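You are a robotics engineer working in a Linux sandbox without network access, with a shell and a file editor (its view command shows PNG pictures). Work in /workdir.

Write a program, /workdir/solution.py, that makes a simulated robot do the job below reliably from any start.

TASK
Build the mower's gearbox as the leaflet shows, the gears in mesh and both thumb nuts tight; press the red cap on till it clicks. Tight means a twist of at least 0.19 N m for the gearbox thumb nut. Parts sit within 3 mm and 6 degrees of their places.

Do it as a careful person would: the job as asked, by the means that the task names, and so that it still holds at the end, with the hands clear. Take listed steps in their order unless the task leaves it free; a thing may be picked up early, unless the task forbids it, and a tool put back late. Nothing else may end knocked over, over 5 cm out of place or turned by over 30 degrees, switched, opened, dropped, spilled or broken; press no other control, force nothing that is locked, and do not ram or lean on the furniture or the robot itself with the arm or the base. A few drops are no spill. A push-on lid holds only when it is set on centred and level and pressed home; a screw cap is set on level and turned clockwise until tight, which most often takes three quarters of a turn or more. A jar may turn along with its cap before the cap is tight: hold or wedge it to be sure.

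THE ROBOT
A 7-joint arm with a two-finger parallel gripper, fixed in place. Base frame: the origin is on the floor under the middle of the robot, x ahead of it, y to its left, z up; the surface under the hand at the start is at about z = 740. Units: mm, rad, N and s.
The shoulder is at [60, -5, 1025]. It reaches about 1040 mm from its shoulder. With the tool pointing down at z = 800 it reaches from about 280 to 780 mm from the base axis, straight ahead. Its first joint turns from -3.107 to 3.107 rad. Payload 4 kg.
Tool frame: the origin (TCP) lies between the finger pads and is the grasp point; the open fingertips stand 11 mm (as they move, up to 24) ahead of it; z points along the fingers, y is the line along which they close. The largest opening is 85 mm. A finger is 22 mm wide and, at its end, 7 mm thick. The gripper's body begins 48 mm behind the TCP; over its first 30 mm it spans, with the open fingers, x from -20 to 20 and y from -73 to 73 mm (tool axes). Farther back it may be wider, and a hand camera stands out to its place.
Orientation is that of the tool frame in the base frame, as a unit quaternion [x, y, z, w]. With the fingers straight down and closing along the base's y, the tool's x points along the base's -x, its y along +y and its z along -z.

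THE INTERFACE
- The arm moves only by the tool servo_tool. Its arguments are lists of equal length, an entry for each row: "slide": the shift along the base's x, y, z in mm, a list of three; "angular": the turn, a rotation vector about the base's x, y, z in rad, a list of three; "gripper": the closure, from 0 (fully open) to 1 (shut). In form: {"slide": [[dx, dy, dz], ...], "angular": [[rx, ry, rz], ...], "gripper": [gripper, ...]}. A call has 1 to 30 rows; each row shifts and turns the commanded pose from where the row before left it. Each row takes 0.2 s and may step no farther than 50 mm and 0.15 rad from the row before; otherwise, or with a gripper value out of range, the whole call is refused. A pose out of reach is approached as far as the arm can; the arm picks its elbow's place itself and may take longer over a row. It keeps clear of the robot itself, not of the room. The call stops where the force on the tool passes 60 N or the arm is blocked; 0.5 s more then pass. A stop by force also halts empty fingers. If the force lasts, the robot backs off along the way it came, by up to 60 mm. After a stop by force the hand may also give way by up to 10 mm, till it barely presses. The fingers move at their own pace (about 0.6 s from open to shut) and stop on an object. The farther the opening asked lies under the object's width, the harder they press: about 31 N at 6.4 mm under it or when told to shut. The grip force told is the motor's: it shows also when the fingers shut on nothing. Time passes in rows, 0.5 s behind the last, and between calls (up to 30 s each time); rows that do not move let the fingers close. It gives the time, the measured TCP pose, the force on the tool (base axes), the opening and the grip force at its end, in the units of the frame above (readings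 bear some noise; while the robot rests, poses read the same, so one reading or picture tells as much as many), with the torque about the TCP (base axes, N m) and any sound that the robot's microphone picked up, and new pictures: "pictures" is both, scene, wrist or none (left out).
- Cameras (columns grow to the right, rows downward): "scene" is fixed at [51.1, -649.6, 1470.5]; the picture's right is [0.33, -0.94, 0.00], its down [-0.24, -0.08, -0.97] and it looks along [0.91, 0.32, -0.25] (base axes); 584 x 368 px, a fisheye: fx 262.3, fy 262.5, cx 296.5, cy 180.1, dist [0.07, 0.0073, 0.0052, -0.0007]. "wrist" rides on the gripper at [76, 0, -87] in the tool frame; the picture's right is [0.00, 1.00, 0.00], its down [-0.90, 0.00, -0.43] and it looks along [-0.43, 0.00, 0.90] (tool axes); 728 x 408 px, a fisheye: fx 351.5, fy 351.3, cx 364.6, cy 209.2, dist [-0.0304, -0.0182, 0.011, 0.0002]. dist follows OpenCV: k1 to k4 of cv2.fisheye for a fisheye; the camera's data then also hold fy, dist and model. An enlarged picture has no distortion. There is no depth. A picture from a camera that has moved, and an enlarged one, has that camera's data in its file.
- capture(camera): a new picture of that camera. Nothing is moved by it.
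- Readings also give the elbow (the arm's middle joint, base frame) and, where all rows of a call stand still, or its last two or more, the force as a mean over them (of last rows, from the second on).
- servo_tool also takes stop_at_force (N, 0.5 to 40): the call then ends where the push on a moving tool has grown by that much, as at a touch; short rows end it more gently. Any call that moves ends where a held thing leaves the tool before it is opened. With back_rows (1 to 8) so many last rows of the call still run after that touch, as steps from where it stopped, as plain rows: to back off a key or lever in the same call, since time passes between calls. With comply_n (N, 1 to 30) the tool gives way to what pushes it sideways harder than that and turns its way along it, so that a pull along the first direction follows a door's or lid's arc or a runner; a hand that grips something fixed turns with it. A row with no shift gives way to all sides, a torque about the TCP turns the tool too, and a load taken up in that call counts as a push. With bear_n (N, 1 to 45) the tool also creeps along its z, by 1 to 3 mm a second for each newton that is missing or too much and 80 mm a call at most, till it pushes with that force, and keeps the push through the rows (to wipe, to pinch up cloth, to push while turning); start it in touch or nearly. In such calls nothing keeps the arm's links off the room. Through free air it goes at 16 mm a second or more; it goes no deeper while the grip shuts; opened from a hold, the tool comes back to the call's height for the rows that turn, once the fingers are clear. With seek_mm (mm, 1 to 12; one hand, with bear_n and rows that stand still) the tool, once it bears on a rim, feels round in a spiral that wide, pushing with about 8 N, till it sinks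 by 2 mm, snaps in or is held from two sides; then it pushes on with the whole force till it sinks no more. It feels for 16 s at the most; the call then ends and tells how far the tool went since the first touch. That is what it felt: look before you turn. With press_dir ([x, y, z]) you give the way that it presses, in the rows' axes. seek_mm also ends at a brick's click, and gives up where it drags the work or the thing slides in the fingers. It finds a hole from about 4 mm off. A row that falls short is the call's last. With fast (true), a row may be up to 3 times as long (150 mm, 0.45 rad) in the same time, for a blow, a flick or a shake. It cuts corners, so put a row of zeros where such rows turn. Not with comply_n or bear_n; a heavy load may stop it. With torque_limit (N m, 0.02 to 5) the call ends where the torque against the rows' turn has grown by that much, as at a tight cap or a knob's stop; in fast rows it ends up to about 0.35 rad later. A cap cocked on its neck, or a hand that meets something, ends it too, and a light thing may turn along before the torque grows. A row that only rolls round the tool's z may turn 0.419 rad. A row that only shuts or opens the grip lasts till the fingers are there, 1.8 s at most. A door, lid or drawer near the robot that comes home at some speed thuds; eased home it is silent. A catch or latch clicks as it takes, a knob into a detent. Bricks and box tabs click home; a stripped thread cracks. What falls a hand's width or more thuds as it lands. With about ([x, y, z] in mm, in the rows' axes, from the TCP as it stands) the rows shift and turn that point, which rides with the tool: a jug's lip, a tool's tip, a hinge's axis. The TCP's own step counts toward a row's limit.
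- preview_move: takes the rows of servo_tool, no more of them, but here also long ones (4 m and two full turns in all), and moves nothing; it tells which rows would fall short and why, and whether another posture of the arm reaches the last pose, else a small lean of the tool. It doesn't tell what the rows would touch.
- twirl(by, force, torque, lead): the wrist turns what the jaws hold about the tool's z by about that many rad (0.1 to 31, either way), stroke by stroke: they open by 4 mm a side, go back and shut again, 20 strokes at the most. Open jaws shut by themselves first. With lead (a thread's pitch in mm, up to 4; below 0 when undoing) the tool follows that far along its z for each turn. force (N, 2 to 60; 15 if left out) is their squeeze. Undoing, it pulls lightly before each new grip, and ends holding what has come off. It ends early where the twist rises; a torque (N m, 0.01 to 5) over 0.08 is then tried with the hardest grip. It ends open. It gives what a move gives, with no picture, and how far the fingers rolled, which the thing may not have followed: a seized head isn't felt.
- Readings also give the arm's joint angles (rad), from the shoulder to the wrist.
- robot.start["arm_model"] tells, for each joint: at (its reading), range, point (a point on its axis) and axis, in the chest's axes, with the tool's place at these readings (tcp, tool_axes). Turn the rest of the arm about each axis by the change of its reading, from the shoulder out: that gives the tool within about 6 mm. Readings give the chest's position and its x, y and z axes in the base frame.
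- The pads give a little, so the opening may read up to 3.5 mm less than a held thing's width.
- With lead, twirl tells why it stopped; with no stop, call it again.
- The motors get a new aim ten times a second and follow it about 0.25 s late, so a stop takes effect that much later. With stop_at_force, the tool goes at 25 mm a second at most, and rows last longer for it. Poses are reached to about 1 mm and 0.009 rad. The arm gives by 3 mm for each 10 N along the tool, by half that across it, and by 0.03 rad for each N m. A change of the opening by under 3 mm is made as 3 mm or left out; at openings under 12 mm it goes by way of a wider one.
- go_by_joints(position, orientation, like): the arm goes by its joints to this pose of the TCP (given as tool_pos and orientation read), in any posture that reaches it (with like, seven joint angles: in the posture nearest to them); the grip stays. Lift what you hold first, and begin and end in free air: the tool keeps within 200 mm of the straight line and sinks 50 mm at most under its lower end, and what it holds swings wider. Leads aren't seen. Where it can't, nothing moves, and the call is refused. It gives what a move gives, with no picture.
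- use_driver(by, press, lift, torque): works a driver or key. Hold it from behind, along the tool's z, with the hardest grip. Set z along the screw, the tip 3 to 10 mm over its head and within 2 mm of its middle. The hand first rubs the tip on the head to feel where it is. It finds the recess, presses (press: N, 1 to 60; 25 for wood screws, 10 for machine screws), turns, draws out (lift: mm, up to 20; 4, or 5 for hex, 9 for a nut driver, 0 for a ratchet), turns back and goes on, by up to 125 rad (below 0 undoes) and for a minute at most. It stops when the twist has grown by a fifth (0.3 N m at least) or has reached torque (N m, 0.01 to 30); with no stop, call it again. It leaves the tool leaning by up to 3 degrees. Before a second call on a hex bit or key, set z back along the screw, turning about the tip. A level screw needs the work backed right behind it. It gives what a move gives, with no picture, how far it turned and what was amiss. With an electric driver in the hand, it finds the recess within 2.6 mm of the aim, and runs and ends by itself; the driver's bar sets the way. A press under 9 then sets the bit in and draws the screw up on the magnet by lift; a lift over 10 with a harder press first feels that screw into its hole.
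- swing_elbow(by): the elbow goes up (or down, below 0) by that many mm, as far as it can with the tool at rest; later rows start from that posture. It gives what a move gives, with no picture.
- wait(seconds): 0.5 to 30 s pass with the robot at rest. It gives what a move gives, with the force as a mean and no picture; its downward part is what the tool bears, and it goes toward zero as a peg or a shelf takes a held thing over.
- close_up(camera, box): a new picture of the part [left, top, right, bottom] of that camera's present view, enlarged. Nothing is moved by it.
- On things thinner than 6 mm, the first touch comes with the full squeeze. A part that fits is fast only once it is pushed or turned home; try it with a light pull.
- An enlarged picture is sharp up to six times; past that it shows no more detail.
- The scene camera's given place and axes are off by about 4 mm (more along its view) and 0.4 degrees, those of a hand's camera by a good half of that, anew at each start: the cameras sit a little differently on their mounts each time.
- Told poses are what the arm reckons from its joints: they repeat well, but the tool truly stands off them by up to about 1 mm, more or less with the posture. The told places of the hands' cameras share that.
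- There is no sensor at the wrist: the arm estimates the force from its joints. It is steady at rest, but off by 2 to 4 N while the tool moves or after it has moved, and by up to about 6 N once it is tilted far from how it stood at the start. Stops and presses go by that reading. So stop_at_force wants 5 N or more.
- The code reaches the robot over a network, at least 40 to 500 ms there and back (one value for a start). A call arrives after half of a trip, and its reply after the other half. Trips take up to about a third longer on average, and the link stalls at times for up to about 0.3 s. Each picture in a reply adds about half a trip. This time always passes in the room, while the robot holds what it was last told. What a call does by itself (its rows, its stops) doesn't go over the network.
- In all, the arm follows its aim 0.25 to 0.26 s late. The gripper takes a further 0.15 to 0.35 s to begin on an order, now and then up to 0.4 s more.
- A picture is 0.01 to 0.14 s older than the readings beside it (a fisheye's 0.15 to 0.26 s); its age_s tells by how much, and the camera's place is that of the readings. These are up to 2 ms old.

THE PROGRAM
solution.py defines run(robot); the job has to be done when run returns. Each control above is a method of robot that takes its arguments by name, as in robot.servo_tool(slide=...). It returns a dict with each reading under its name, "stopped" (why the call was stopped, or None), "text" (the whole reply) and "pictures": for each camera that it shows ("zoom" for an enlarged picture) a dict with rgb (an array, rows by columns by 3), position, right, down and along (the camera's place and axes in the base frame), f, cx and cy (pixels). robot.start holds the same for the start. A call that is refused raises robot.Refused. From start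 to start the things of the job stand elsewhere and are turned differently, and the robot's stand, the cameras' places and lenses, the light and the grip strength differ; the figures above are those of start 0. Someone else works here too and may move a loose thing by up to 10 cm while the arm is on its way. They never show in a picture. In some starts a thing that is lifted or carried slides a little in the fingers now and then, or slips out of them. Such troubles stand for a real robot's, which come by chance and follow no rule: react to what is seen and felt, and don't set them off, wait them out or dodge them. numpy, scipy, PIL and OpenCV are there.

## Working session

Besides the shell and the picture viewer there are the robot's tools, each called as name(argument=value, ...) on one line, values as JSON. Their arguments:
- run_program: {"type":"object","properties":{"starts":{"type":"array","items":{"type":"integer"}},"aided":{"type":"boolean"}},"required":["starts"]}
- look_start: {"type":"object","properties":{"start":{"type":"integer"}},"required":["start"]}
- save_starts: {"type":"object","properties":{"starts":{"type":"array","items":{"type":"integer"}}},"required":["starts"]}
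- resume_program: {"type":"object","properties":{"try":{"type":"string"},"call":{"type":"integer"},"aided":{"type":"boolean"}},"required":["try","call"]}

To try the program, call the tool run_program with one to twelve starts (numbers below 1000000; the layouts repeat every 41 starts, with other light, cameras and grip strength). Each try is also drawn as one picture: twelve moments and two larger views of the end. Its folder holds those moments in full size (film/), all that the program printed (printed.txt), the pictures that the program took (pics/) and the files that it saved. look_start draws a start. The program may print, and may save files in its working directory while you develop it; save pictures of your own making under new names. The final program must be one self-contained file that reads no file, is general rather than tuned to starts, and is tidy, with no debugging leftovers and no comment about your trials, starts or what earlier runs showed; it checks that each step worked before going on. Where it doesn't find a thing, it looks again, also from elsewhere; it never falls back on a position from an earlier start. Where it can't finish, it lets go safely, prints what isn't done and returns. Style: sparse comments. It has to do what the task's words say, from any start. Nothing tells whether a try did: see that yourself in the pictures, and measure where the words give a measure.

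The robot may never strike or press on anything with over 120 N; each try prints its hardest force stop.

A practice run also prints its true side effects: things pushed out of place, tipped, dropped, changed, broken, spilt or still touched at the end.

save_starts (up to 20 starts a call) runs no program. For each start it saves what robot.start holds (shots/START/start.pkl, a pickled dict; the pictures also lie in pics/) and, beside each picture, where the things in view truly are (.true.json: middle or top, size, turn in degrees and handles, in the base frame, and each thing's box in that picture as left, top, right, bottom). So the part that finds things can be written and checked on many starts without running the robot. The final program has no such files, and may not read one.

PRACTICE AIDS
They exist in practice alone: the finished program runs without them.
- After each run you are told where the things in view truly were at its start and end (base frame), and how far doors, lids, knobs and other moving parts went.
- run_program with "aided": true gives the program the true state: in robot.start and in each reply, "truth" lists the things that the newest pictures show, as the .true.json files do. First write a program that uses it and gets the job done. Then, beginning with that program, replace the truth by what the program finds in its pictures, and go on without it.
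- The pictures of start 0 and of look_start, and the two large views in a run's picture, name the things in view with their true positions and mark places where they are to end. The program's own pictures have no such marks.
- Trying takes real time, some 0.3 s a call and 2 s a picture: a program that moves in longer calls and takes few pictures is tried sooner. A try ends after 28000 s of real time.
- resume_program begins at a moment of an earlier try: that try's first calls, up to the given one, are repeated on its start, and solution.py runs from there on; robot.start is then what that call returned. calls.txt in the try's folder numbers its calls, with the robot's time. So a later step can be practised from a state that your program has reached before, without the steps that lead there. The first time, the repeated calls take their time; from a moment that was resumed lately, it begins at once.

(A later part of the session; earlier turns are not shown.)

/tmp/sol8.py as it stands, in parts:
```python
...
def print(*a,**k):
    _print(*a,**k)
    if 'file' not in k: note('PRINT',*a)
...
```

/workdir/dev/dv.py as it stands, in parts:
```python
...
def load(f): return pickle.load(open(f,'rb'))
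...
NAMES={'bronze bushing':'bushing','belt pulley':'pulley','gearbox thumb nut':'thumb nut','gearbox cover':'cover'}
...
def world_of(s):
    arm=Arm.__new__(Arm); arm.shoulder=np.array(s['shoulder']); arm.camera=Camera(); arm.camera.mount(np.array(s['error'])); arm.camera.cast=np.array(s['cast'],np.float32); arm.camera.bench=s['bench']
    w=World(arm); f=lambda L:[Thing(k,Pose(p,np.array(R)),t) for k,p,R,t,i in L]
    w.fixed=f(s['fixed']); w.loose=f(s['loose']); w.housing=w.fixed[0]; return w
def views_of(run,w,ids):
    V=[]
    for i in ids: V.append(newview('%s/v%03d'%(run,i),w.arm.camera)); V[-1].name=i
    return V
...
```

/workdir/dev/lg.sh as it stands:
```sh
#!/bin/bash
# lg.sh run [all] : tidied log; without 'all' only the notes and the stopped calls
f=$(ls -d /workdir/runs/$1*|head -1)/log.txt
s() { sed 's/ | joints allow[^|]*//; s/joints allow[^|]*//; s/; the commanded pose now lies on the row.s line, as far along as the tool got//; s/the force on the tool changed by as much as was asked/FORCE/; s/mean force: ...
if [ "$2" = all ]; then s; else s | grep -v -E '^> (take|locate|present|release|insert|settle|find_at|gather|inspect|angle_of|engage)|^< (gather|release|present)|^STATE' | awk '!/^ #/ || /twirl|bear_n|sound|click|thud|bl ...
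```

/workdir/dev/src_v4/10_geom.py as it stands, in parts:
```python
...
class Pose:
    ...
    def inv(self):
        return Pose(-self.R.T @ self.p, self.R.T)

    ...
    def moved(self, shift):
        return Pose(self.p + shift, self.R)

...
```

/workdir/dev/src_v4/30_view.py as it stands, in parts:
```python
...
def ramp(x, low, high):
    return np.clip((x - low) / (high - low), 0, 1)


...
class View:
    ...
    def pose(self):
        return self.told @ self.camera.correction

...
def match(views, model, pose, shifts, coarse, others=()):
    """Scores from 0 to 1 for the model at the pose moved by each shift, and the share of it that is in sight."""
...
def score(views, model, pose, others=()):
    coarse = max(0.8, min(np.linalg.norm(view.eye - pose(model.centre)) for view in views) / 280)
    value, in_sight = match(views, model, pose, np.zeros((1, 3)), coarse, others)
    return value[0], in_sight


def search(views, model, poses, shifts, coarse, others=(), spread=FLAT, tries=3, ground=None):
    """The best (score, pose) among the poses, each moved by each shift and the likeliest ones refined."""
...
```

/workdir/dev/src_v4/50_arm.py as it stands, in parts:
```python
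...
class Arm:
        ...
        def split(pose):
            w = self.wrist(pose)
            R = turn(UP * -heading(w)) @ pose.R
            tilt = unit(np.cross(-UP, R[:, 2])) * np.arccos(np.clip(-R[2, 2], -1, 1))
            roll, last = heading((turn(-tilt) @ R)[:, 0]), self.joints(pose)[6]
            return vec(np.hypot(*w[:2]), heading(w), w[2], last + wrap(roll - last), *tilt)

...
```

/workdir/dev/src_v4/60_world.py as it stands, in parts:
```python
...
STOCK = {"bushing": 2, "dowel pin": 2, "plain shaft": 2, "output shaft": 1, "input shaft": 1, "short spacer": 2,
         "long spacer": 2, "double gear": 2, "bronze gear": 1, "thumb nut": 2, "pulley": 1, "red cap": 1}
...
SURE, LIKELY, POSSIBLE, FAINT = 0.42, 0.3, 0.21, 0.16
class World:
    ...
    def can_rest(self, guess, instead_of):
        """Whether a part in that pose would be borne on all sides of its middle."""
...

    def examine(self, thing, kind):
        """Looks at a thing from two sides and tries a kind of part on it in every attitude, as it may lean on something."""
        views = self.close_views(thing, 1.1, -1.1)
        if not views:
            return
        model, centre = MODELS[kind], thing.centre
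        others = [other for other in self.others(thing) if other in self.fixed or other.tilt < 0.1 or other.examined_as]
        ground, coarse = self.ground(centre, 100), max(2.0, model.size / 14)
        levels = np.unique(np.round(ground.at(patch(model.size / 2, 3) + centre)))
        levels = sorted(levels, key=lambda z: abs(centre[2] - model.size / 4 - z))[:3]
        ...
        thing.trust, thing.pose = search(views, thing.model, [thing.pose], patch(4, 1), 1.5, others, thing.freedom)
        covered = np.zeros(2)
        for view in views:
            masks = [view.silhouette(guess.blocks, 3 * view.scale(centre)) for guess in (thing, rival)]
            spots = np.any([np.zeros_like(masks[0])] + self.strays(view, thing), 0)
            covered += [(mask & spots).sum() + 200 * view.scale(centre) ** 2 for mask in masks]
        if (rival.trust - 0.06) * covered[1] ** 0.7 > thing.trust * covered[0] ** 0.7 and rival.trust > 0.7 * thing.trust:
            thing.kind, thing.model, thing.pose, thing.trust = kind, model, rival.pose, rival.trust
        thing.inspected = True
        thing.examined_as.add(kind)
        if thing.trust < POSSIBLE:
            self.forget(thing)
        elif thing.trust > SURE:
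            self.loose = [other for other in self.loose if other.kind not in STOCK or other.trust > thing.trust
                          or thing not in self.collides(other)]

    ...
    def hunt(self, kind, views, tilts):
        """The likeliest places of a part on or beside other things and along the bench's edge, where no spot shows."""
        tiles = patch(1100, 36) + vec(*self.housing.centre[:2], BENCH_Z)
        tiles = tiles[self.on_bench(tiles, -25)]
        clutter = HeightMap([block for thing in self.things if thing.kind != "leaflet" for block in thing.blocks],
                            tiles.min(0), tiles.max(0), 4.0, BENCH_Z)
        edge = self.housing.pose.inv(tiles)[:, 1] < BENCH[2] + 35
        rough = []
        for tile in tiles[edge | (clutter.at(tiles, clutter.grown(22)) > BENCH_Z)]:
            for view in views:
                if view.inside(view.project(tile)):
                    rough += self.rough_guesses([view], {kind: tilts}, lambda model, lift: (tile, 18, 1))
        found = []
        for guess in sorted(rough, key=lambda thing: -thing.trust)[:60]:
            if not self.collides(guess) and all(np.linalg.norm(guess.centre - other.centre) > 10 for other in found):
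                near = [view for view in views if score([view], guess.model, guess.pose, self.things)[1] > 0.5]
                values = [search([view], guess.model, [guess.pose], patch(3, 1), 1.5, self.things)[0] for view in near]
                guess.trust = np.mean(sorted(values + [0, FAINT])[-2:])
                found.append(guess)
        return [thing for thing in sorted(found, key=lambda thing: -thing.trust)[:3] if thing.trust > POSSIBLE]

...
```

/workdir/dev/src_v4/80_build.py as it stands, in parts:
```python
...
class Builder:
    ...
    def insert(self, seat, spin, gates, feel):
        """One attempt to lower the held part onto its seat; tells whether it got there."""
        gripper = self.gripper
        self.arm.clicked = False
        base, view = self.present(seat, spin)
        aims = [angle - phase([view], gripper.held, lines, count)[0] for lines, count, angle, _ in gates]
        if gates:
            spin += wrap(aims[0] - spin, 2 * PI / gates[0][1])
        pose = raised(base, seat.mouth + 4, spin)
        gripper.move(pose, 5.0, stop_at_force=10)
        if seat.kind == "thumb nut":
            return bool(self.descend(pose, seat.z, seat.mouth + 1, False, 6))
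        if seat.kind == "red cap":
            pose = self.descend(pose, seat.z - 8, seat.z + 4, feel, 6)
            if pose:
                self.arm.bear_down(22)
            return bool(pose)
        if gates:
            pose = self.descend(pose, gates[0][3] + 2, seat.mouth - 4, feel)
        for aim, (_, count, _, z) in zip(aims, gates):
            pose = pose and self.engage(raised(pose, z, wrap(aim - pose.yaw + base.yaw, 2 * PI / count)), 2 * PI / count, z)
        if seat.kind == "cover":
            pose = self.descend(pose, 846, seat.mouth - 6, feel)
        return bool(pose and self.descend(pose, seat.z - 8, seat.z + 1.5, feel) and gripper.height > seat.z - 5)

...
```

```bash
cd /workdir && dev/lg.sh 034_start6 all | awk '/===== 8 /{f=1} /===== 9 /{f=0} f' | grep -v -E "^> (locate|inspect|gather)|look v" | cut -c1-200 | head -90
```

```text
===== 8 short spacer t 1083.6
> fetch short spacer <P [ 60. 0. 770.]> 0.27
< gather [<short spacer [-209.6 -200.9 744.5] tilt 0 trust 0.62> <short spacer [158.2 85.2 744.5] tilt 0 trust 0.59>] 0s
 #454 t1087 10 rows [ 68.4 -128.8 31. ] [-0.3 0. 31. ] g0.76 -> [129.7 68.3 931.8] F [-1.2, 1.1, -1.5] w 21.2 0.1 
 #455 t1090 3 rows [0. 0. 0.] [0. 0. 0.] g0.00 -> [130.7 68.7 932. ] F [-0.8, 0.0, -1.1] w 85.1 0.1 
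 #456 t1093 13 rows [ -0.3 0.5 -104.9] [-0.2 -0.3 0.1] g0.00 -> [129.7 68. 826.7] F [1.9, 2.9, 0.6] w 85.1 0.0 
< inspect [v092] <short spacer [158.8 85.4 744.5] tilt 0 trust 0.73> true [159.4 85. 744. ] tilt 0 z [740.0, 749.0] yaw 163 4s
> take <short spacer [158.8 85.4 744.5] tilt 0 trust 0.73> <plan 2.14 lean 5 x -7 holdcost 0.94 open 38>
 #458 t1100 12 rows [ 26.4 -29.3 65.4] [ 2.9 5.1 58.7] g0.00 -> [159.8 94.7 891.9] F [1.9, 3.3, -0.5] w 85.1 0.0 
 #459 t1102 3 rows [0. 0. 0.] [0. 0. 0.] g0.55 -> [158.9 95. 892.6] F [0.1, 1.5, 1.1] w 38.0 0.1 
 #460 t1104 8 rows [ -0.6 -0.1 -70.5] [-0.4 0.1 -0. ] g0.55 -> [159.4 94. 822. ] F [1.7, 1.8, 0.9] w 38.0 0.0 
< locate None <short spacer [158.9 85.8 744.5] tilt 0 trust 0.73> true [159.4 85. 744. ] tilt 0 z [740.0, 749.0] yaw 163 0s
 #462 t1106 1 rows [ 0.8 0.3 -7.9] [ 0.4 -0. -0.5] g0.55 -> [158.6 95. 813.5] F [1.1, 0.9, 1.5] w 38.0 0.1 
 #463 t1109 10 rows [ -0.2 -0.5 -46.4] [-0.1 -0.4 0.1] g0.55 {'stop_at_force': 8} -> [160. 94.4 767.4] F [1.2, 0.3, 0.2] w 38.0 0.0 
 #464 t1110 wait {'seconds': 0.5} -> [160. 94.5 768. ] F [1.1, 0.2, 0.2] w 38.0 0.0 
< locate None <short spacer [158.9 85.4 744.5] tilt 0 trust 0.73> true [159.4 85. 744. ] tilt 0 z [740.0, 749.0] yaw 163 0s
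 #466 t1112 1 rows [0.9 0.9 0.2] [-0.1 0.4 -0. ] g0.55 {'stop_at_force': 8} -> [159.1 95.5 768.4] F [1.2, 0.3, 0.4] w 38.0 0.1 
 #467 t1114 3 rows [0. 0. 0.] [0. 0. 0.] g1.00 -> [159.2 95.6 768.4] F [1.3, 0.4, 0.5] w 21.2 34.1 
 #468 t1116 5 rows [ 0. 0. 25.] [0. 0. 0.] g1.00 -> [159. 96.2 793.2] F [1.0, 0.8, -1.7] w 21.2 34.8 
< take None <short spacer [158.9 86.4 745.7] tilt 0 trust 0.73> true [159.4 85. 744. ] tilt 0 z [740.0, 749.0] yaw 163 9s
< fetch 0.00 16s
> insert short spacer 0.00 []
> present short spacer 0.00
 #469 t1120 18 rows [-96.4 89.9 105. ] [ 1.4 -1.4 -89.2] g1.00 -> [ 68.9 -0.6 898.5] F [1.5, 1.1, -0.2] w 21.2 35.4 
 #470 t1122 5 rows [ 0.4 -0.2 -22.3] [ 0. 0.2 -0.1] g1.00 -> [ 68.9 -0.1 875.8] F [1.5, 1.6, 0.7] w 21.2 34.7 
 sight [ 0.1 0.4 -0.6] [ 0. 0.1 -0. ] score 0.45 <short spacer [ 60. -0.2 853.7] tilt 0 trust 0.73> true [ 59.4 0. 852. ] tilt 0 z [848.0, 857.0] yaw 74
< present [<P [ 60.2 -0.2 770. ]> v095] 5s
 #472 t1124 3 rows [ 0.1 -0.2 -11.2] [ 0.1 0.3 -0.1] g1.00 {'stop_at_force': 10} -> [ 70.1 -0.5 864.2] F [-0.7, 1.5, 0.6] w 21.2 34.3 
 #473 t1131 30 rows [ 0.4 0.8 -59.7] [-0.3 -0.3 0.2] g1.00 {'stop_at_force': 12} -> [ 69.9 -0.1 804.3] F [1.4, -0.6, 0.7] w 21.2 34.3 
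 #474 t1133 8 rows [ 0.1 0.2 -15.9] [-0.1 -0.1 0.1] g1.00 {'stop_at_force': 12} -> [ 69.9 -0.1 798.2] F [2.5, 1.8, 2.0] w 21.2 34.8 | stopped in row 7: FORCE
 @ lower to 762.0: height 771.6 off [-0.2 -0.8] rot [-0.1 0.1 0.2]
 #475 t1135 wait {'seconds': 0.5} -> [ 69.8 0.1 798.2] F [2.7, 2.2, 1.5] w 21.2 34.8 
 sight [-0.1 -0.3 -0.2] [-0. -0.1 0. ] score 0.25 <short spacer [ 60.8 0.2 776.3] tilt 0 trust 0.73> true [ 59.4 0. 775. ] tilt 0 z [770.0, 779.0] yaw 74
< insert False 14s
 #477 t1141 25 rows [ 0. -0. 72.2] [ 0. 0. -0.] g1.00 -> [ 70. 0.5 870.7] F [0.7, 2.9, -0.7] w 21.2 34.5 
> insert short spacer 0.00 []
> present short spacer 0.00
 #478 t1142 2 rows [-0.6 1.1 4.7] [-0. 0.1 -0.2] g1.00 -> [ 68.2 -0.4 875.4] F [0.2, 1.6, 0.4] w 21.2 34.9 
 #479 t1144 4 rows [ 0.3 -0.7 0. ] [ 0.1 0.1 -0.2] g1.00 -> [ 69. -1.1 874.8] F [1.7, 2.3, 0.1] w 21.2 35.3 
 sight [ 0.2 0.1 -0.1] [ 0. 0.2 -0. ] score 0.46 <short spacer [ 60.2 -1. 852.9] tilt 0 trust 0.73> true [ 59.4 -1. 851. ] tilt 0 z [847.0, 856.0] yaw 74
< present [<P [ 60.2 0.1 770. ]> v097] 3s
 #481 t1146 3 rows [ 1.1 -0. -10.5] [0.2 0.1 0.3] g1.00 {'stop_at_force': 10} -> [ 69.5 0.1 864.6] F [2.8, 1.3, 1.0] w 21.2 34.9 
 #482 t1153 30 rows [ -0. 0.4 -58.7] [ 0.1 -0.1 0.2] g1.00 {'stop_at_force': 12} -> [ 69.6 0.5 804.2] F [2.5, 0.6, 0.7] w 21.2 34.8 
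 #483 t1155 9 rows [ -0. 0.1 -17.6] [ 0. -0. 0.1] g1.00 {'stop_at_force': 12} -> [ 69.8 0.4 798. ] F [1.9, 1.1, 2.1] w 21.2 34.8 | stopped in row 7: FORCE
 @ lower to 762.0: height 771.6 off [ 0.3 -0.9] rot [-0.2 0.1 0.2]
 #484 t1166 8 rows [0. 0. 0.] [0. 0. 0.] g1.00 {'bear_n': 8, 'press_dir': [0, 0, -1], 'seek_mm': 3} -> [ 70.1 -0.8 798.4] F [2.3, 1.6, 0.7] w 21.2 34.9 | the tool went since the first touch: [-1.5, -0
 #485 t1168 6 rows [ 0.6 0.1 -10.1] [-0.3 1.4 -0.3] g1.00 {'stop_at_force': 12} -> [ 70.1 -0.5 798.1] F [1.2, 2.5, 0.1] w 21.2 35.2 | stopped in row 5: FORCE
 @ lower to 762.0: height 771.8 off [-0.1 0. ] rot [ 0.4 -0.7 0.4]
 #486 t1169 wait {'seconds': 0.5} -> [ 70. -0.3 798.1] F [0.7, 1.0, 0.9] w 21.2 34.9 
 sight [ 0. 0.1 -0.3] [-0. 0.1 0. ] score 0.27 <short spacer [ 61.1 -0.3 776.5] tilt 0 trust 0.73> true [ 59.4 -1. 775. ] tilt 0 z [770.0, 779.0] yaw 74
< insert False 18s
 #488 t1176 24 rows [ 0. -0. 72.] [0. 0. 0.] g1.00 -> [ 70.2 -1.4 869.7] F [2.2, 1.8, -0.1] w 21.2 35.1 
> insert short spacer 0.00 []
> present short spacer 0.00
 #489 t1177 2 rows [1.4 1.4 5.4] [-0.1 0.3 -0.5] g1.00 -> [ 68.3 0.3 874.9] F [2.1, 2.0, 0.6] w 21.2 35.1 
 #490 t1178 4 rows [-0.3 -0.5 0.2] [0. 0.3 0. ] g1.00 -> [ 69.2 -0.2 875.2] F [1.3, 1.6, 0.4] w 21.2 34.5 
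 sight [ 0. 0. -0.1] [ 0. 0.2 -0. ] score 0.44 <short spacer [ 60.4 -0.1 853.7] tilt 0 trust 0.73> true [ 59.4 0. 852. ] tilt 0 z [847.0, 856.0] yaw 74
< present [<P [ 60.3 0. 770. ]> v099] 3s
 #492 t1181 3 rows [ 0.2 0.1 -11.3] [0.3 0.3 0. ] g1.00 {'stop_at_force': 10} -> [ 69.1 0.4 864.1] F [0.3, 0.7, 2.1] w 21.2 34.8 
 #493 t1187 30 rows [ -0.3 -0. -58.6] [ 0.2 -0.4 0.1] g1.00 {'stop_at_force': 12} -> [ 69.6 0.2 803.8] F [0.6, 1.9, 0.7] w 21.2 35.6 
 #494 t1190 9 rows [ -0.1 -0. -17.6] [ 0.1 -0.1 0. ] g1.00 {'stop_at_force': 12} -> [ 69.8 0.4 797.8] F [0.6, 0.1, 0.5] w 21.2 35.1 | stopped in row 7: FORCE
 @ lower to 762.0: height 771.9 off [ 0.3 -0.5] rot [ 0.2 0.2 -0.2]
 #495 t1198 8 rows [0. 0. 0.] [0. 0. 0.] g1.00 {'bear_n': 8, 'press_dir': [0, 0, -1], 'seek_mm': 3} -> [ 72.1 0.4 797.8] F [0.7, 1.7, -0.3] w 21.2 34.6 | the tool went since the first touch: [0.4, -2.
 #496 t1200 5 rows [-0.1 0.6 -9.9] [-1.4 -0.1 -0.5] g1.00 {'stop_at_force': 12} -> [ 71.7 0.3 797.8] F [0.9, 2.0, -1.3] w 21.2 34.9 | stopped in row 5: FORCE
 @ lower to 762.0: height 771.9 off [-0. 0.] rot [0.5 0.1 0.2]
 #497 t1201 wait {'seconds': 0.5} -> [ 71.7 0.5 797.8] F [0.2, 3.4, -1.4] w 21.2 34.7 
 sight [-0.2 0.5 -0.5] [-0. 0.1 0. ] score 0.20 <short spacer [ 62.4 -0. 777. ] tilt 1 trust 0.73> true [ 61.4 1. 775. ] tilt 0 z [770.0, 779.0] yaw 74
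< insert False 20s
 #499 t1208 24 rows [ 0. 0. 71.5] [0. 0. 0.] g1.00 -> [ 72.7 1. 869.7] F [1.2, 1.9, -1.6] w 21.2 34.7 
PRINT Trouble: the short spacer did not go into its place.
 #500 t1210 9 rows [ 0. 0. 70.] [0. 0. 0.] g1.00 -> [ 72.5 0.7 940.4] F [-0.5, 1.5, -0.5] w 21.2 34.6 
> put_back
 #501 t1214 14 rows [ 94.9 -86.1 -38.8] [-2. 1.2 89. ] g1.00 -> [158.8 96.2 900.2] F [2.1, 2.5, -0.8] w 21.2 35.1 
 #502 t1218 13 rows [ -0.6 0.2 -103.6] [0.2 0.3 0.1] g1.00 -> [157.7 95.1 797.4] F [1.4, 0.7, 1.7] w 21.2 34.8 
 sight [-0.2 -0.5 1.6] [ 0. 0.4 -0. ] score 0.62 <short spacer [157.7 85.6 774.9] tilt 0 trust 0.73> true [158.4 85. 774. ] tilt 0 z [770.0, 779.0] yaw 163
 #504 t1220 5 rows [ 1. -1.3 -21.3] [-0.1 0.4 0.2] g1.00 {'stop_at_force': 8} -> [159.6 95.6 775.7] F [1.5, 2.0, 1.2] w 21.2 34.7 
 #505 t1223 12 rows [ 0.5 0.6 -13.6] [-0. 0.3 -0.3] g1.00 {'stop_at_force': 6} -> [159.5 96.6 767.8] F [0.9, -0.4, 1.2] w 21.2 35.3 | stopped in row 11: FORCE
> release
 #506 t1225 3 rows [0. 0. 0.] [0. 0. 0.] g0.64 -> [159.5 96.7 767.8] F [1.0, -0.2, 0.8] w 30.1 0.1 
< release <short spacer [159.4 86.9 745.4] tilt 0 trust 0.73> 1s
 #507 t1228 9 rows [ 0. 0. 70.] [0. 0. 0.] g0.64 -> [159.8 96.5 838.3] F [0.8, 1.2, -0.7] w 30.1 0.1 
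< put_back None 9s
> settle short spacer
> find_at short spacer False
 #508 t1230 9 rows [-96. 100.2 70. ] [-1.9 5. 42.9] g0.64 -> [ 59.6 -0.4 908.5] F [1.6, 1.4, -1.3] w 30.1 0.1 
 #509 t1233 3 rows [0. 0. 0.] [0. 0. 0.] g0.00 -> [ 60. -0.2 908.3] F [1.7, 1.5, -1.3] w 85.1 0.1 
 #510 t1235 5 rows [ 0.7 0.5 -12.6] [0.2 0.1 0.1] g0.00 -> [ 59.3 0.8 895.1] F [2.3, 2.3, 2.4] w 85.1 0.0 
 #512 t1237 5 rows [-0.6 -0. 0.6] [-0.1 -0.2 28.6] g0.00 -> [ 59.3 0.4 896. ] F [0.3, 0.3, -0.3] w 85.1 0.1 
 #513 t1239 swing_elbow {'by': 150} -> [ 59.1 0.2 895.8] F [0.9, 0.7, 0.1] w 85.1 0.1 out of reach, approached as far as the arm can: row 1
 #514 t1241 4 rows [ 0. -0.2 -0.1] [-0.1 0.1 -0.1] g0.00 -> [ 59.1 0.3 895.8] F [0.9, 0.7, 0.1] w 85.1 0.0 
```

```bash
cd /workdir && grep -h -o "Trouble: .*" runs/0[123]*/printed.txt | sort | uniq -c | sort -rn; ls -d runs/0[123]* | wc -l; grep -c "slipped" runs/0[23]*/printed.txt | grep -v ":0" | tr '\n' ' '
```

```text
     28 Trouble: there is no way to take the dowel pin.
     14 Trouble: there is no way to take the cover.
      7 Trouble: there is no way to take the thumb nut.
      6 Trouble: the thumb nut slipped out of the fingers.
      5 Trouble: there is no way to take the output shaft.
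      4 Trouble: there is no way to take the plain shaft.
      4 Trouble: the short spacer is no longer where it was.
      4 Trouble: the plain shaft is no longer where it was.
      4 Trouble: the hand did not get through (stopped in row 3: the force on the tool passed its limit at 60 N (the readings are from after the stop); the commanded pose is now the measured one).
      4 Trouble: the dowel pin is no longer where it was.
      4 Trouble: the bushing is no longer where it was.
      3 Trouble: the pulley slipped out of the fingers.
      3 Trouble: the hand did not get through (stopped in row 2: the force on the tool passed its limit at 60 N (the readings are from after the stop); the commanded pose is now the measured one).
      3 Trouble: the fingers did not close on the dowel pin as they should.
      3 Trouble: the dowel pin slipped out of the fingers.
      3 Trouble: the bushing slipped out of the fingers.
      2 Trouble: the thumb nut is no longer where it was.
      2 Trouble: the output shaft slipped out of the fingers.
      2 Trouble: the hand did not get through (stopped in row 2: the force on the tool passed its limit at 67 N (the readings are from after the stop); the commanded pose is now the measured one).
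      2 Trouble: the hand did not get through (stopped in row 2: the force on the tool passed its limit at 66 N (the readings are from after the stop); the commanded pose is now the measured one).
      2 Trouble: the bronze gear is no longer where it was.
      1 Trouble: there is no way to take the input shaft.
      1 Trouble: the short spacer slipped out of the fingers.
      1 Trouble: the short spacer did not go into its place.
      1 Trouble: the red cap is no longer where it was.
      1 Trouble: the pulley is no longer where it was.
      1 Trouble: the long spacer is no longer where it was.
      1 Trouble: the input shaft slipped out of the fingers.
      1 Trouble: the hand did not get through (stopped in row 2: the force on the tool passed its limit at 69 N (the readings are from after the stop); the commanded pose is now the measured one).
      1 Trouble: the hand did not get through (stopped in row 2: the force on the tool passed its limit at 68 N (the readings are from after the stop); the commanded pose is now the measured one).
      1 Trouble: the double gear is no longer where it was.
      1 Trouble: the cover slipped out of the fingers.
77
runs/020_start0/printed.txt:1 runs/021_start0/printed.txt:2 runs/021_start10/printed.txt:1 runs/022_start7/printed.txt:1 runs/022_start9/printed.txt:2 runs/029_start7/printed.txt:1 runs/030_start17/printed.txt:1 runs/030_start9/printed.txt:1 runs/031_start19/printed.txt:3 runs/031_start21/printed.txt:3 runs/033_start25/printed.txt:2 runs/033_start29/printed.txt:1 runs/034_start7/printed.txt:1 
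```

```bash
cd /workdir && cat dev/dv.py dev/t15.py dev/ed.py; dev/lg.sh 033_start22 all | grep -E "^< (examine|hunt)" | cut -c1-190 | head -24
```

```text
import glob,pickle,sys,time
for _f in sorted(glob.glob('/workdir/dev/src/*.py')): exec(compile(open(_f).read(),_f,'exec'))
np.set_printoptions(precision=2,suppress=True,linewidth=170)
def load(f): return pickle.load(open(f,'rb'))
def draw(view,P,col=(0,255,0),im=None,r=1):
    if im is None: im=np.ascontiguousarray((255*(view.rgb[:,:,::-1]/255)**0.8).astype(np.uint8))
    for u in view.project(P):
        if np.abs(u).max()<5000: cv2.circle(im,(int(u[0]*16),int(u[1]*16)),int(r*16),col,-1,cv2.LINE_AA,4)
    return im
def montage(ims,n,sz,out='/workdir/dev/a.png'):
    ims=[cv2.resize(i,(sz,int(sz*i.shape[0]/i.shape[1])),interpolation=cv2.INTER_AREA) for i in ims]
    while len(ims)%n: ims.append(ims[0]*0)
    cv2.imwrite(out,np.vstack([np.hstack(ims[i:i+n]) for i in range(0,len(ims),n)]))

def oldview(f,cam):
    d=load(f); return View(d['pic'],cam,Pose(d['pos'],Rotation.from_quat(d['quat']).as_matrix()),d['w'])
def newview(f,cam):
    d=load(f+'.pkl'); p,R=d['told']
    v=View(dict(rgb=cv2.imread(f+'.png')[:,:,::-1],position=p,right=R[:,0],down=R[:,1],along=R[:,2],f=d['f'],cx=d['middle'][0],cy=d['middle'][1]),cam,Pose(*d['tool']),d['opening'])
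    v.truth=d.get('truth'); return v
NAMES={'bronze bushing':'bushing','belt pulley':'pulley','gearbox thumb nut':'thumb nut','gearbox cover':'cover'}
class FakeArm:
    def __init__(s): s.camera=Camera()
def world_of(s):
    arm=Arm.__new__(Arm); arm.shoulder=np.array(s['shoulder']); arm.camera=Camera(); arm.camera.mount(np.array(s['error'])); arm.camera.cast=np.array(s['cast'],np.float32); arm.camera.bench=s['bench']
    w=World(arm); f=lambda L:[Thing(k,Pose(p,np.array(R)),t) for k,p,R,t,i in L]
    w.fixed=f(s['fixed']); w.loose=f(s['loose']); w.housing=w.fixed[0]; return w
def views_of(run,w,ids):
    V=[]
    for i in ids: V.append(newview('%s/v%03d'%(run,i),w.arm.camera)); V[-1].name=i
    return V
def crop(v,c,half,im=None,size=240):
    u=v.project(c).astype(int); h=int(half*v.scale(c)); im=draw(v,c[:0].reshape(0,3)) if im is None else im
    im=cv2.copyMakeBorder(im,h+400,h+400,h+400,h+400,0); return cv2.resize(im[u[1]+400:u[1]+400+2*h,u[0]+400:u[0]+400+2*h],(size,size),interpolation=cv2.INTER_CUBIC)
def overlay(v,thing,others=(),col=(0,255,0),im=None,r=.6):
    P,T=visible_edges(thing.model,others)(v,thing.pose); return draw(v,thing.pose(P),col,im,r)
from dv import *
import re,multiprocessing as mp
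ev=[]
for run in sys.argv[1:]:
    run='/workdir/runs/'+run; cur=None
    for l in open(run+'/log.txt'):
        m=re.match(r'> examine <(.*?) \[(.*?)\] tilt \d+ trust \S+ (.*)',l)
        if m: cur=[run,m[1],np.array(m[2].split(),float),m[3].strip(),[]]
        m=re.search(r'look v(\d+)',l)
        if m and cur: cur[4].append(int(m[1]))
        if l.startswith('< examine') and cur:
            if len(cur[4])==2 and 'thumb nut' not in l: ev.append(cur+[l[15:].strip()])
            cur=None
def one(e):
    run,k0,c,kind,ids,old=e
    w=world_of(load(run+'/v%03d.pkl'%ids[1])['state']); V=views_of(run,w,ids); H=w.housing.pose
    th=min(w.loose,key=lambda t:np.linalg.norm(H.inv(t.centre)-c)); w.close_views=lambda *a:V
    w.examine(th,kind)
    T=[t for v in V for t in v.truth or [] if NAMES.get(t['name'],t['name'])==th.kind]
    m=re.match(r'<(.*?) \[(.*?)\] tilt (\d+) trust ([\d.]+)',old)
    d=lambda p:min([np.linalg.norm(p-t['centre']) for t in T]+[999])
    return '%s v%d %s old %s %.0fmm | new %.2f %.0fmm tilt %.0f'%(run[-11:],ids[0],th.kind,m[4],d(H(np.array(m[2].split(),float))),th.trust,d(th.centre),np.degrees(th.tilt)),float(m[4]),d(H(np.array(m[2].split(),float))),th.trust,d(th.centre)
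rng=np.random.default_rng(0); ev=[ev[i] for i in sorted(rng.permutation(len(ev))[:70])]
with mp.Pool(2) as p: R=p.map(one,ev)
print('true old/new',sum(r[1]>.42 and r[2]<5 for r in R),sum(r[3]>.42 and r[4]<5 for r in R),'phantom old/new',sum(r[1]>.42 and r[2]>=5 for r in R),sum(r[3]>.42 and r[4]>=5 for r in R),len(R))
for r in R:
    if (r[1]>.42 and r[2]<5)!=(r[3]>.42 and r[4]<5) or r[3]>.42 and r[4]>=5: print(r[0])
def sub(path, old, new):
    s=open(path).read()
    assert s.count(old)==1, (s.count(old), path, old[:70])
    open(path,'w').write(s.replace(old,new))
def between(path, a, b, new):
    s=open(path).read()
    assert s.count(a)==1, (s.count(a), a)
    i=s.index(a); j=s.index(b,i+1) if b else len(s)
    open(path,'w').write(s[:i]+new+s[j:])
< examine None <thumb nut [-95. 42.3 751.5] tilt 80 trust 0.64> no truth 10s
< examine None <thumb nut [-157.3 114.3 751.7] tilt 79 trust 0.65> no truth 11s
< hunt [<dowel pin [ 42. -60.8 840. ] tilt 0 trust 0.37> <dowel pin [ -1.8 -8.4 784. ] tilt 0 trust 0.36> <dowel pin [-100.9 -155.5 759. ] tilt 0 trust 0.36>] 18s
< examine None <dowel pin [ 35.9 -58.7 836.6] tilt 21 trust 0.38> true [ 55.4 -62.8 762. ] tilt 0 z [748.0, 776.0] yaw 151 12s
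< examine None <dowel pin [ 1.8 3.5 782.1] tilt 21 trust 0.21> true [ 55.4 -62.8 762. ] tilt 0 z [748.0, 776.0] yaw 151 11s
< examine None <dowel pin [ -97.8 -152.4 757. ] tilt 24 trust 0.30> true [ 55.4 -62.8 762. ] tilt 0 z [748.0, 776.0] yaw 151 10s
< hunt [<dowel pin [125.5 87.7 744. ] tilt 90 trust 0.28> <dowel pin [323.4 -45.4 744. ] tilt 90 trust 0.26> <dowel pin [ -1.8 2.9 774. ] tilt 90 trust 0.22>] 51s
< examine None <dowel pin [125.3 63.2 759.8] tilt 47 trust 0.15> true [ 55.4 -62.8 762. ] tilt 0 z [748.0, 776.0] yaw 151 15s
< examine None <dowel pin [304.7 -49.8 750.8] tilt 46 trust 0.24> true [474. 27.5 754. ] tilt 0 z [740.0, 768.0] yaw -79 12s
< examine None <dowel pin [ 1.2 6.1 781.5] tilt 22 trust 0.23> true [ 55.4 -62.8 762. ] tilt 0 z [748.0, 776.0] yaw 151 9s
< hunt [<dowel pin [ 54.7 -62.2 762. ] tilt 0 trust 0.34> <dowel pin [-100.9 -155.5 759. ] tilt 0 trust 0.33> <dowel pin [-57. -72. 762.] tilt 0 trust 0.31>] 3s
< examine None <dowel pin [ 54.6 -62.1 762. ] tilt 0 trust 0.65> true [ 55.4 -62.8 762. ] tilt 0 z [748.0, 776.0] yaw 151 11s
< examine None <thumb nut [-94.9 42.2 751.7] tilt 78 trust 0.61> no truth 14s
< examine None <thumb nut [-157.4 114.8 751.6] tilt 80 trust 0.62> no truth 15s
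< hunt [] 0s
< hunt [<plain shaft [ 1. 2.9 810. ] tilt 0 trust 0.83> <plain shaft [344.6 -72.3 804. ] tilt 0 trust 0.73> <plain shaft [ 90.1 -83.4 746. ] tilt 90 trust 0.68>] 137s
< examine None <plain shaft [-18.8 5. 861.9] tilt 35 trust 0.54> true [302.1 -79.2 788. ] tilt 0 z [748.0, 828.0] yaw 11 15s
< examine None <thumb nut [-95. 42.3 752. ] tilt 79 trust 0.65> no truth 17s
< examine None <thumb nut [-157.5 114.4 751.9] tilt 80 trust 0.63> no truth 14s
< examine None <dowel pin [ 47.6 -85. 744. ] tilt 90 trust 0.31> true [ 47.6 -87.6 744. ] tilt 90 z [739.0, 749.0] yaw 70 16s
< examine None <dowel pin [ 46.5 -86.9 744.3] tilt 90 trust 0.57> true [ 47.6 -87.6 744. ] tilt 90 z [739.0, 749.0] yaw 70 14s
< examine None <dowel pin [-162. -17.2 744.1] tilt 90 trust 0.67> true [-161. -17.4 744. ] tilt 90 z [739.0, 749.0] yaw -68 9s
< hunt [] 0s
< hunt [<plain shaft [ 9.5 -36.7 776. ] tilt 90 trust 0.29> <plain shaft [-51.3 49.6 788. ] tilt 0 trust 0.29> <plain shaft [-10.3 -67.8 754. ] tilt 90 trust 0.27>] 9s
```

```bash
cd /workdir && dev/lg.sh 033_start22 all | grep -E "^(< examine|> examine| #.* look)" | awk '/^> examine/{v=""} /look/{v=v" "$3} /^< examine/{print v, $0}' | grep "None <plain" | cut -c1-110 | head -40
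```

```text
 v061 v062 < examine None <plain shaft [-18.8 5. 861.9] tilt 35 trust 0.54> true [302.1 -79.2 788. ] tilt 0 z 
 v123 v124 < examine None <plain shaft [ 6.9 -24.3 769.6] tilt 91 trust 0.62> true [ 61.1 -0.6 794. ] tilt 0 z
 v127 v128 < examine None <plain shaft [122.2 -69.2 746. ] tilt 90 trust 0.38> true [ 61.1 -0.6 794. ] tilt 0 
 v129 v130 < examine None <plain shaft [ -7.4 -68.9 753.9] tilt 90 trust 0.39> true [ 61.1 -0.6 794. ] tilt 0 
 v131 v132 < examine None <plain shaft [ 30.4 -34.9 866.3] tilt 16 trust 0.50> true [ 61.1 -0.6 794. ] tilt 0 
 v135 v136 < examine None <plain shaft [ 20.7 -68.9 780. ] tilt 0 trust 0.44> true [ 61.1 -0.6 794. ] tilt 0 z
 v138 v139 < examine None <plain shaft [-12.8 -75.9 810.5] tilt 16 trust 0.43> true [ 61.1 -0.6 794. ] tilt 0 
 v142 v143 < examine None <plain shaft [172.2 -74.1 778. ] tilt 48 trust 0.40> true [ 61.1 -0.6 794. ] tilt 0 
 v144 v145 < examine None <plain shaft [-25.9 -67.3 754. ] tilt 90 trust 0.40> true [ 61.1 -0.6 794. ] tilt 0 
 v146 v147 < examine None <plain shaft [112.7 -67.8 788. ] tilt 0 trust 0.47> true [ 61.1 -0.6 794. ] tilt 0 z
 v151 v152 < examine None <plain shaft [183.8 -79.7 807.2] tilt 38 trust 0.49> true [ 61.1 -0.6 794. ] tilt 0 
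 v155 v156 < examine None <plain shaft [ 53.2 -69.3 788. ] tilt 0 trust 0.42> true [ 61.1 -0.6 794. ] tilt 0 z
 v157 v158 < examine None <plain shaft [ 13.1 -71.2 785.3] tilt 20 trust 0.48> true [ 61.1 -0.6 794. ] tilt 0 
 v160 v161 < examine None <plain shaft [ -2.7 -64.1 776.7] tilt 35 trust 0.47> true [ 61.1 -0.6 794. ] tilt 0 
 v164 v165 < examine None <plain shaft [150.6 -66.8 788. ] tilt 0 trust 0.33> true [ 61.1 -0.6 794. ] tilt 0 z
 v166 v167 < examine None <plain shaft [-25.5 -60. 797. ] tilt 57 trust 0.36> true [ 61.1 -0.6 794. ] tilt 0 z
 v168 v169 < examine None <plain shaft [116.7 -66.8 780. ] tilt 0 trust 0.56> true [ 61.1 -0.6 794. ] tilt 0 z
 v173 v174 < examine None <plain shaft [185. -79.3 806.5] tilt 39 trust 0.46> true [ 61.1 -0.6 794. ] tilt 0 z
 v177 v178 < examine None <plain shaft [ 85.9 -65.6 788. ] tilt 0 trust 0.26> true [ 61.1 -0.6 794. ] tilt 0 z
 v179 v180 < examine None <plain shaft [ 53.2 -69.3 788. ] tilt 0 trust 0.43> true [ 61.1 -0.6 794. ] tilt 0 z
 v184 v185 < examine None <plain shaft [191.6 -80.1 809.5] tilt 10 trust 0.49> true [ 61.1 -0.6 794. ] tilt 0 
 v188 v189 < examine None <plain shaft [ 25.9 -68.2 788. ] tilt 0 trust 0.43> true [ 61.1 -0.6 794. ] tilt 0 z
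 v191 v192 < examine None <plain shaft [ 23.2 -59.3 785. ] tilt 0 trust 0.30> true [ 61.1 -0.6 794. ] tilt 0 z
 v194 v195 < examine None <plain shaft [174.5 -73.3 786.4] tilt 40 trust 0.39> true [ 61.1 -0.6 794. ] tilt 0 
 v196 v197 < examine None <plain shaft [174.7 -77.4 799.6] tilt 68 trust 0.39> true [ 61.1 -0.6 794. ] tilt 0 
 v198 v199 < examine None <plain shaft [189.8 -77. 787.7] tilt 11 trust 0.42> true [ 61.1 -0.6 794. ] tilt 0 z
 v202 v203 < examine None <plain shaft [ 12.9 -71.4 785. ] tilt 20 trust 0.49> true [ 61.1 -0.6 794. ] tilt 0 
 v205 v206 < examine None <plain shaft [ -1.1 -63.3 780.8] tilt 37 trust 0.46> true [ 61.1 -0.6 794. ] tilt 0 
 v209 v210 < examine None <plain shaft [150.5 -66.7 788. ] tilt 0 trust 0.32> true [ 61.1 -0.6 794. ] tilt 0 z
 v211 v212 < examine None <plain shaft [-27.8 -61.2 789.7] tilt 68 trust 0.35> true [ 61.1 -0.6 794. ] tilt 0 
 v213 v214 < examine None <plain shaft [132.7 -62.3 788. ] tilt 0 trust 0.21> true [ 61.1 -0.6 794. ] tilt 0 z
 v226 v227 < examine None <plain shaft [ 6.8 336. 779.1] tilt 25 trust 0.60> true [ 61.1 -0.6 794. ] tilt 0 z 
 v242 v243 < examine None <plain shaft [ 12.9 -71.1 784.7] tilt 20 trust 0.48> true [ 61.1 -0.6 794. ] tilt 0 
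 v245 v246 < examine None <plain shaft [ 1.1 -63.5 783.5] tilt 39 trust 0.52> true [ 61.1 -0.6 794. ] tilt 0 z
 v250 v251 < examine None <plain shaft [158.5 -79. 810. ] tilt 9 trust 0.36> true [ 61.1 -0.6 794. ] tilt 0 z 
 v252 v253 < examine None <plain shaft [150.8 -67.1 788. ] tilt 0 trust 0.58> true [ 61.1 -0.6 794. ] tilt 0 z
 v256 v257 < examine None <plain shaft [ 82.8 -64.1 788. ] tilt 0 trust 0.34> true [ 61.1 -0.6 794. ] tilt 0 z
 v258 v259 < examine None <plain shaft [ -4.9 -65.3 761. ] tilt 90 trust 0.35> true [ 61.1 -0.6 794. ] tilt 0 
 v260 v261 < examine None <plain shaft [249.1 -18.5 795. ] tilt 0 trust 0.35> true [344.6 -72.2 788. ] tilt 0 
 v274 v275 < examine None <plain shaft [-44.1 17.2 788. ] tilt 0 trust 0.27> true [ 61.1 -0.6 794. ] tilt 0 z 
```

```bash
cd /workdir/dev && cat > t16.py <<'EOF'
from dv import *
import re,multiprocessing as mp
ev=[]
for run in sorted(glob.glob('/workdir/runs/0[23]*')):
    cur=None
    try: L=open(run+'/log.txt')
    except: continue
    for l in L:
        m=re.match(r'> examine <(.*?) \[(.*?)\] tilt \d+ trust \S+ (.*)',l)
        if m: cur=[run,m[1],np.array(m[2].split(),float),m[3].strip(),[]]
        m=re.search(r'look v(\d+)',l)
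        if m and cur: cur[4].append(int(m[1]))
        if l.startswith('< examine') and cur:
            if len(cur[4])==2 and 'None <thumb nut' not in l: ev.append(cur+[l[15:].strip()])
            cur=None
def one(e):
  try:
    run,k0,c,kind,ids,old=e
    w=world_of(load(run+'/v%03d.pkl'%ids[1])['state']); V=views_of(run,w,ids); H=w.housing.pose
    th=min(w.loose,key=lambda t:np.linalg.norm(H.inv(t.centre)-c)); w.close_views=lambda *a:V
    w.examine(th,kind)
    T=[t for v in V for t in v.truth or [] if NAMES.get(t['name'],t['name'])==th.kind]
    d=min([np.linalg.norm(th.centre-t['centre']) for t in T]+[999])
    others=[o for o in w.others(th) if o in w.fixed or o.tilt<.1]
    f=lambda p:score(V,th.model,p,others)[0]
    s0=f(th.pose); sl=[f(th.pose.moved(th.pose.axis*k*th.model.height)) for k in (.5,-.5)]
    each=[score([v],th.model,th.pose,others) for v in V]
    return dict(run=run[-11:],v=ids[0],kind=th.kind,trust=th.trust,d=d,tilt=np.degrees(th.tilt),s0=s0,sl=sl,each=each,rest=w.can_rest(th,th) if th.kind in STOCK else True,c=H.inv(th.centre))
  except Exception as x: return None
print(len(ev))
rng=np.random.default_rng(0)
A=[e for e in ev if '033_start22' in e[0]]; B=[e for e in ev if e not in [] and '033_start22' not in e[0]]
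ev=[A[i] for i in rng.permutation(len(A))[:40]]+[B[i] for i in rng.permutation(len(B))[:110]]
with mp.Pool(2) as p: R=[r for r in p.map(one,ev) if r]
pickle.dump(R,open('t16.pkl','wb'))
EOF
time python t16.py && python - <<'EOF'
import pickle,numpy as np
R=pickle.load(open('/workdir/dev/t16.pkl','rb'))
for real in (True,False):
    print('real' if real else 'phantom')
    for r in sorted(R,key=lambda r:(r['kind'],-r['trust'])):
        if (r['d']<5)==real and r['trust']>.3 and (r['kind']=='plain shaft' or not real): print(' ',r['run'],r['v'],r['kind'],'%.2f tilt %.0f'%(r['trust'],r['tilt']),'s0 %.2f slid %.2f'%(r['s0'],max(r['sl'])),'each',np.round(r['each'],2).ravel(),r['rest'],r['c'].round())
print('real others slid ratio',np.round(sorted(max(r['sl'])/r['s0'] for r in R if r['d']<5 and r['trust']>.3),2)[-25:])
print('real min each',np.round(sorted(min(e[0] for e in r['each'])/r['s0'] for r in R if r['d']<5 and r['trust']>.3),2)[:15])
EOF
```

```text
336
real
  031_start22 90 plain shaft 0.55 tilt 0 s0 0.55 slid 0.24 each [0.54 0.81 0.49 0.81] True [344. -72. 788.]
phantom
  /023_start6 161 dowel pin 0.36 tilt 0 s0 0.36 slid 0.36 each [0.14 0.45 0.26 0.55] True [153. -57. 762.]
  021_start14 23 dowel pin 0.35 tilt 24 s0 0.39 slid 0.40 each [0.   0.   0.39 0.36] True [ 57. -61. 762.]
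  /023_start6 163 dowel pin 0.31 tilt 0 s0 0.31 slid 0.21 each [0.31 1.   0.27 1.  ] True [  61. -281.  754.]
  021_start10 77 input shaft 0.53 tilt 100 s0 0.53 slid 0.04 each [0.35 0.41 0.53 0.36] True [176.  -4. 763.]
  033_start22 400 plain shaft 0.82 tilt 91 s0 0.82 slid 0.62 each [0.74 0.54 0.74 0.54] True [145.  62. 746.]
  033_start22 388 plain shaft 0.81 tilt 91 s0 0.81 slid 0.63 each [0.74 0.54 0.74 0.52] True [145.  62. 746.]
  033_start22 361 plain shaft 0.79 tilt 90 s0 0.79 slid 0.64 each [0.74 0.55 0.69 0.55] True [145.  62. 746.]
  033_start22 331 plain shaft 0.76 tilt 90 s0 0.76 slid 0.66 each [0.74 0.48 0.63 0.52] True [147.  62. 746.]
  033_start22 358 plain shaft 0.72 tilt 90 s0 0.72 slid 0.44 each [0.65 0.51 0.64 0.46] True [145.  62. 746.]
  033_start22 379 plain shaft 0.70 tilt 90 s0 0.70 slid 0.75 each [0.63 0.52 0.64 0.52] True [130.  62. 746.]
  033_start22 364 plain shaft 0.70 tilt 90 s0 0.70 slid 0.74 each [0.63 0.52 0.64 0.52] True [130.  61. 746.]
  033_start22 284 plain shaft 0.68 tilt 90 s0 0.68 slid 0.75 each [0.61 0.52 0.63 0.52] True [-21. -68. 746.]
  033_start22 352 plain shaft 0.64 tilt 91 s0 0.64 slid 0.58 each [0.74 0.52 0.26 0.27] True [145.  61. 746.]
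  033_start22 355 plain shaft 0.63 tilt 90 s0 0.63 slid 0.69 each [0.61 0.53 0.52 0.48] True [138.  61. 746.]
  033_start22 391 plain shaft 0.59 tilt 90 s0 0.59 slid 0.67 each [0.6  0.54 0.43 0.41] True [133.  62. 746.]
  033_start22 123 plain shaft 0.58 tilt 91 s0 0.62 slid 0.52 each [0.58 0.45 0.55 0.63] True [  7. -24. 770.]
  033_start22 343 plain shaft 0.57 tilt 91 s0 0.57 slid 0.66 each [0.58 0.55 0.41 0.41] True [134.  62. 746.]
  033_start22 340 plain shaft 0.51 tilt 90 s0 0.51 slid 0.51 each [0.6  0.54 0.24 0.34] True [132.  62. 746.]
  033_start22 146 plain shaft 0.47 tilt 0 s0 0.47 slid 0.43 each [0.53 1.   0.36 1.  ] True [113. -68. 788.]
  033_start22 334 plain shaft 0.43 tilt 90 s0 0.43 slid 0.49 each [0.6  0.52 0.   0.24] True [132.  62. 746.]
  033_start22 160 plain shaft 0.43 tilt 35 s0 0.47 slid 0.38 each [0.75 0.97 0.11 0.92] True [ -3. -64. 777.]
  033_start22 242 plain shaft 0.40 tilt 0 s0 0.40 slid 0.28 each [0.4  1.   0.36 1.  ] True [ 26. -68. 788.]
  033_start22 202 plain shaft 0.39 tilt 0 s0 0.39 slid 0.33 each [0.4  1.   0.35 1.  ] True [ 26. -69. 788.]
  033_start22 129 plain shaft 0.39 tilt 90 s0 0.39 slid 0.47 each [0.33 1.   0.4  0.87] True [ -7. -69. 754.]
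  033_start22 276 plain shaft 0.37 tilt 90 s0 0.37 slid 0.37 each [0.35 1.   0.35 1.  ] True [ 35. -35. 776.]
  033_start22 135 plain shaft 0.34 tilt 90 s0 0.34 slid 0.42 each [0.24 1.   0.41 0.87] True [ -7. -69. 754.]
  033_start22 198 plain shaft 0.34 tilt 90 s0 0.34 slid 0.39 each [0.3  1.   0.33 1.  ] True [170. -71. 754.]
  033_start22 292 plain shaft 0.33 tilt 90 s0 0.33 slid 0.41 each [0.25 0.92 0.38 0.63] True [-21. -62. 776.]
  033_start22 173 plain shaft 0.33 tilt 0 s0 0.33 slid 0.19 each [0.28 1.   0.34 1.  ] True [185. -67. 788.]
  033_start22 142 plain shaft 0.32 tilt 0 s0 0.32 slid 0.18 each [0.26 1.   0.36 1.  ] True [150. -67. 788.]
  033_start22 151 plain shaft 0.32 tilt 0 s0 0.32 slid 0.20 each [0.27 1.   0.33 1.  ] True [185. -67. 788.]
  033_start22 166 plain shaft 0.32 tilt 57 s0 0.36 slid 0.53 each [0.58 0.89 0.08 0.7 ] True [-25. -60. 797.]
  033_start22 211 plain shaft 0.31 tilt 68 s0 0.35 slid 0.47 each [0.54 0.94 0.1  0.68] True [-28. -61. 790.]
  033_start22 184 plain shaft 0.30 tilt 0 s0 0.30 slid 0.19 each [0.23 1.   0.35 1.  ] True [188. -69. 788.]
real others slid ratio [0.48 0.49 0.49 0.49 0.49 0.5  0.5  0.5  0.5  0.5  0.51 0.51 0.52 0.52
 0.52 0.52 0.53 0.53 0.55 0.56 0.56 0.58 0.58 0.6  0.61]
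real min each [0.48 0.64 0.64 0.69 0.7  0.7  0.7  0.71 0.72 0.72 0.72 0.72 0.73 0.73
 0.74]
real	4m17.122s
user	8m26.332s
sys	0m1.480s
```

```bash
cd /workdir/dev && python - <<'EOF'
import sys; sys.path.insert(0,'/workdir/dev'); from ed import *
import pickle
R=pickle.load(open('t16.pkl','rb')); print('real',sum(r['d']<5 and r['trust']>.3 for r in R),'not resting',[(r['run'],r['v'],r['kind']) for r in R if r['d']<5 and not r['rest']])
f='src/60_world.py'
sub(f,'''    def examine(self, thing, kind):
''','''    def distinctness(self, thing, views):
        """Low for a slender part that fits the views as well when slid along its axis, as it does on a long edge."""
        if thing.model.height < 5 * thing.model.radius:
            return 1.0
        here, *slid = [score(views, thing.model, thing.pose.moved(share * thing.model.height * thing.pose.axis), self.furniture)[0]
                       for share in (0, 0.5, -0.5)]
        return 1 - 0.6 * ramp(max(slid) / (here + 1e-3), 0.62, 0.85)

    def examine(self, thing, kind):
''')
sub(f,'''        thing.inspected = True
        thing.examined_as.add(kind)
''','''        thing.trust *= self.distinctness(thing, views)
        thing.inspected = True
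        thing.examined_as.add(kind)
''')
sub(f,'''                guess.trust = np.mean(sorted(values + [0, FAINT])[-2:])
''','''                guess.trust = np.mean(sorted(values + [0, FAINT])[-2:]) * self.distinctness(guess, near) ** 0.5
''')
sub('src/80_build.py','seat.z - 8, seat.z + 1.5, feel)','seat.z - 8, seat.z + 3.5, feel)')
EOF
sed -i 's/^rng=.*//; s/^ev=\[A.*/rng=np.random.default_rng(1); ev=[A[i] for i in rng.permutation(len(A))[:30]]+[B[i] for i in rng.permutation(len(B))[:130]]/' t16.py
sed -i 's/    w.examine(th,kind)/    w.examine(th,kind); ds=w.distinctness(th,V); cl=w.ground(th.centre,100).clears(th.pose(th.model.kernel),np.zeros((1,3)))[0]/; s/return dict(run/return dict(ds=ds,cl=cl,run/' t16.py
python t16.py && python - <<'EOF'
import pickle,numpy as np
R=pickle.load(open('/workdir/dev/t16.pkl','rb'))
real=[r for r in R if r['d']<5]; print(len(real),'real; lowered',[(r['run'],r['v'],r['kind'],round(r['ds'],2),round(r['trust'],2)) for r in real if r['ds']<.97],'in ground',[(r['run'],r['v'],r['kind'],r['c'].round()) for r in real if not r['cl']])
for r in R:
    if r['d']>=5 and r['trust']>.3: print(r['run'],r['v'],r['kind'],'%.2f'%r['trust'],'d %.0f'%r['d'],r['cl'],r['c'].round())
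EOF
```

```text
real 89 not resting []
336
106 real; lowered [] in ground [('031_start22', 90, 'plain shaft', array([344., -72., 788.]))]
033_start22 328 plain shaft 0.41 d 115 False [145.  62. 746.]
033_start22 400 plain shaft 0.53 d 115 False [145.  62. 746.]
033_start22 209 plain shaft 0.32 d 111 True [151. -67. 788.]
033_start22 358 plain shaft 0.72 d 115 False [145.  62. 746.]
033_start22 151 plain shaft 0.32 d 141 True [185. -67. 788.]
033_start22 173 plain shaft 0.33 d 141 True [185. -67. 788.]
033_start22 349 plain shaft 0.46 d 115 False [145.  62. 746.]
033_start22 142 plain shaft 0.32 d 111 True [150. -67. 788.]
033_start22 388 plain shaft 0.49 d 115 False [145.  62. 746.]
033_start22 331 plain shaft 0.30 d 117 False [147.  62. 746.]
021_start10 81 input shaft 0.33 d 467 False [172.  -5. 763.]
021_start10 77 input shaft 0.53 d 464 False [176.  -4. 763.]
```

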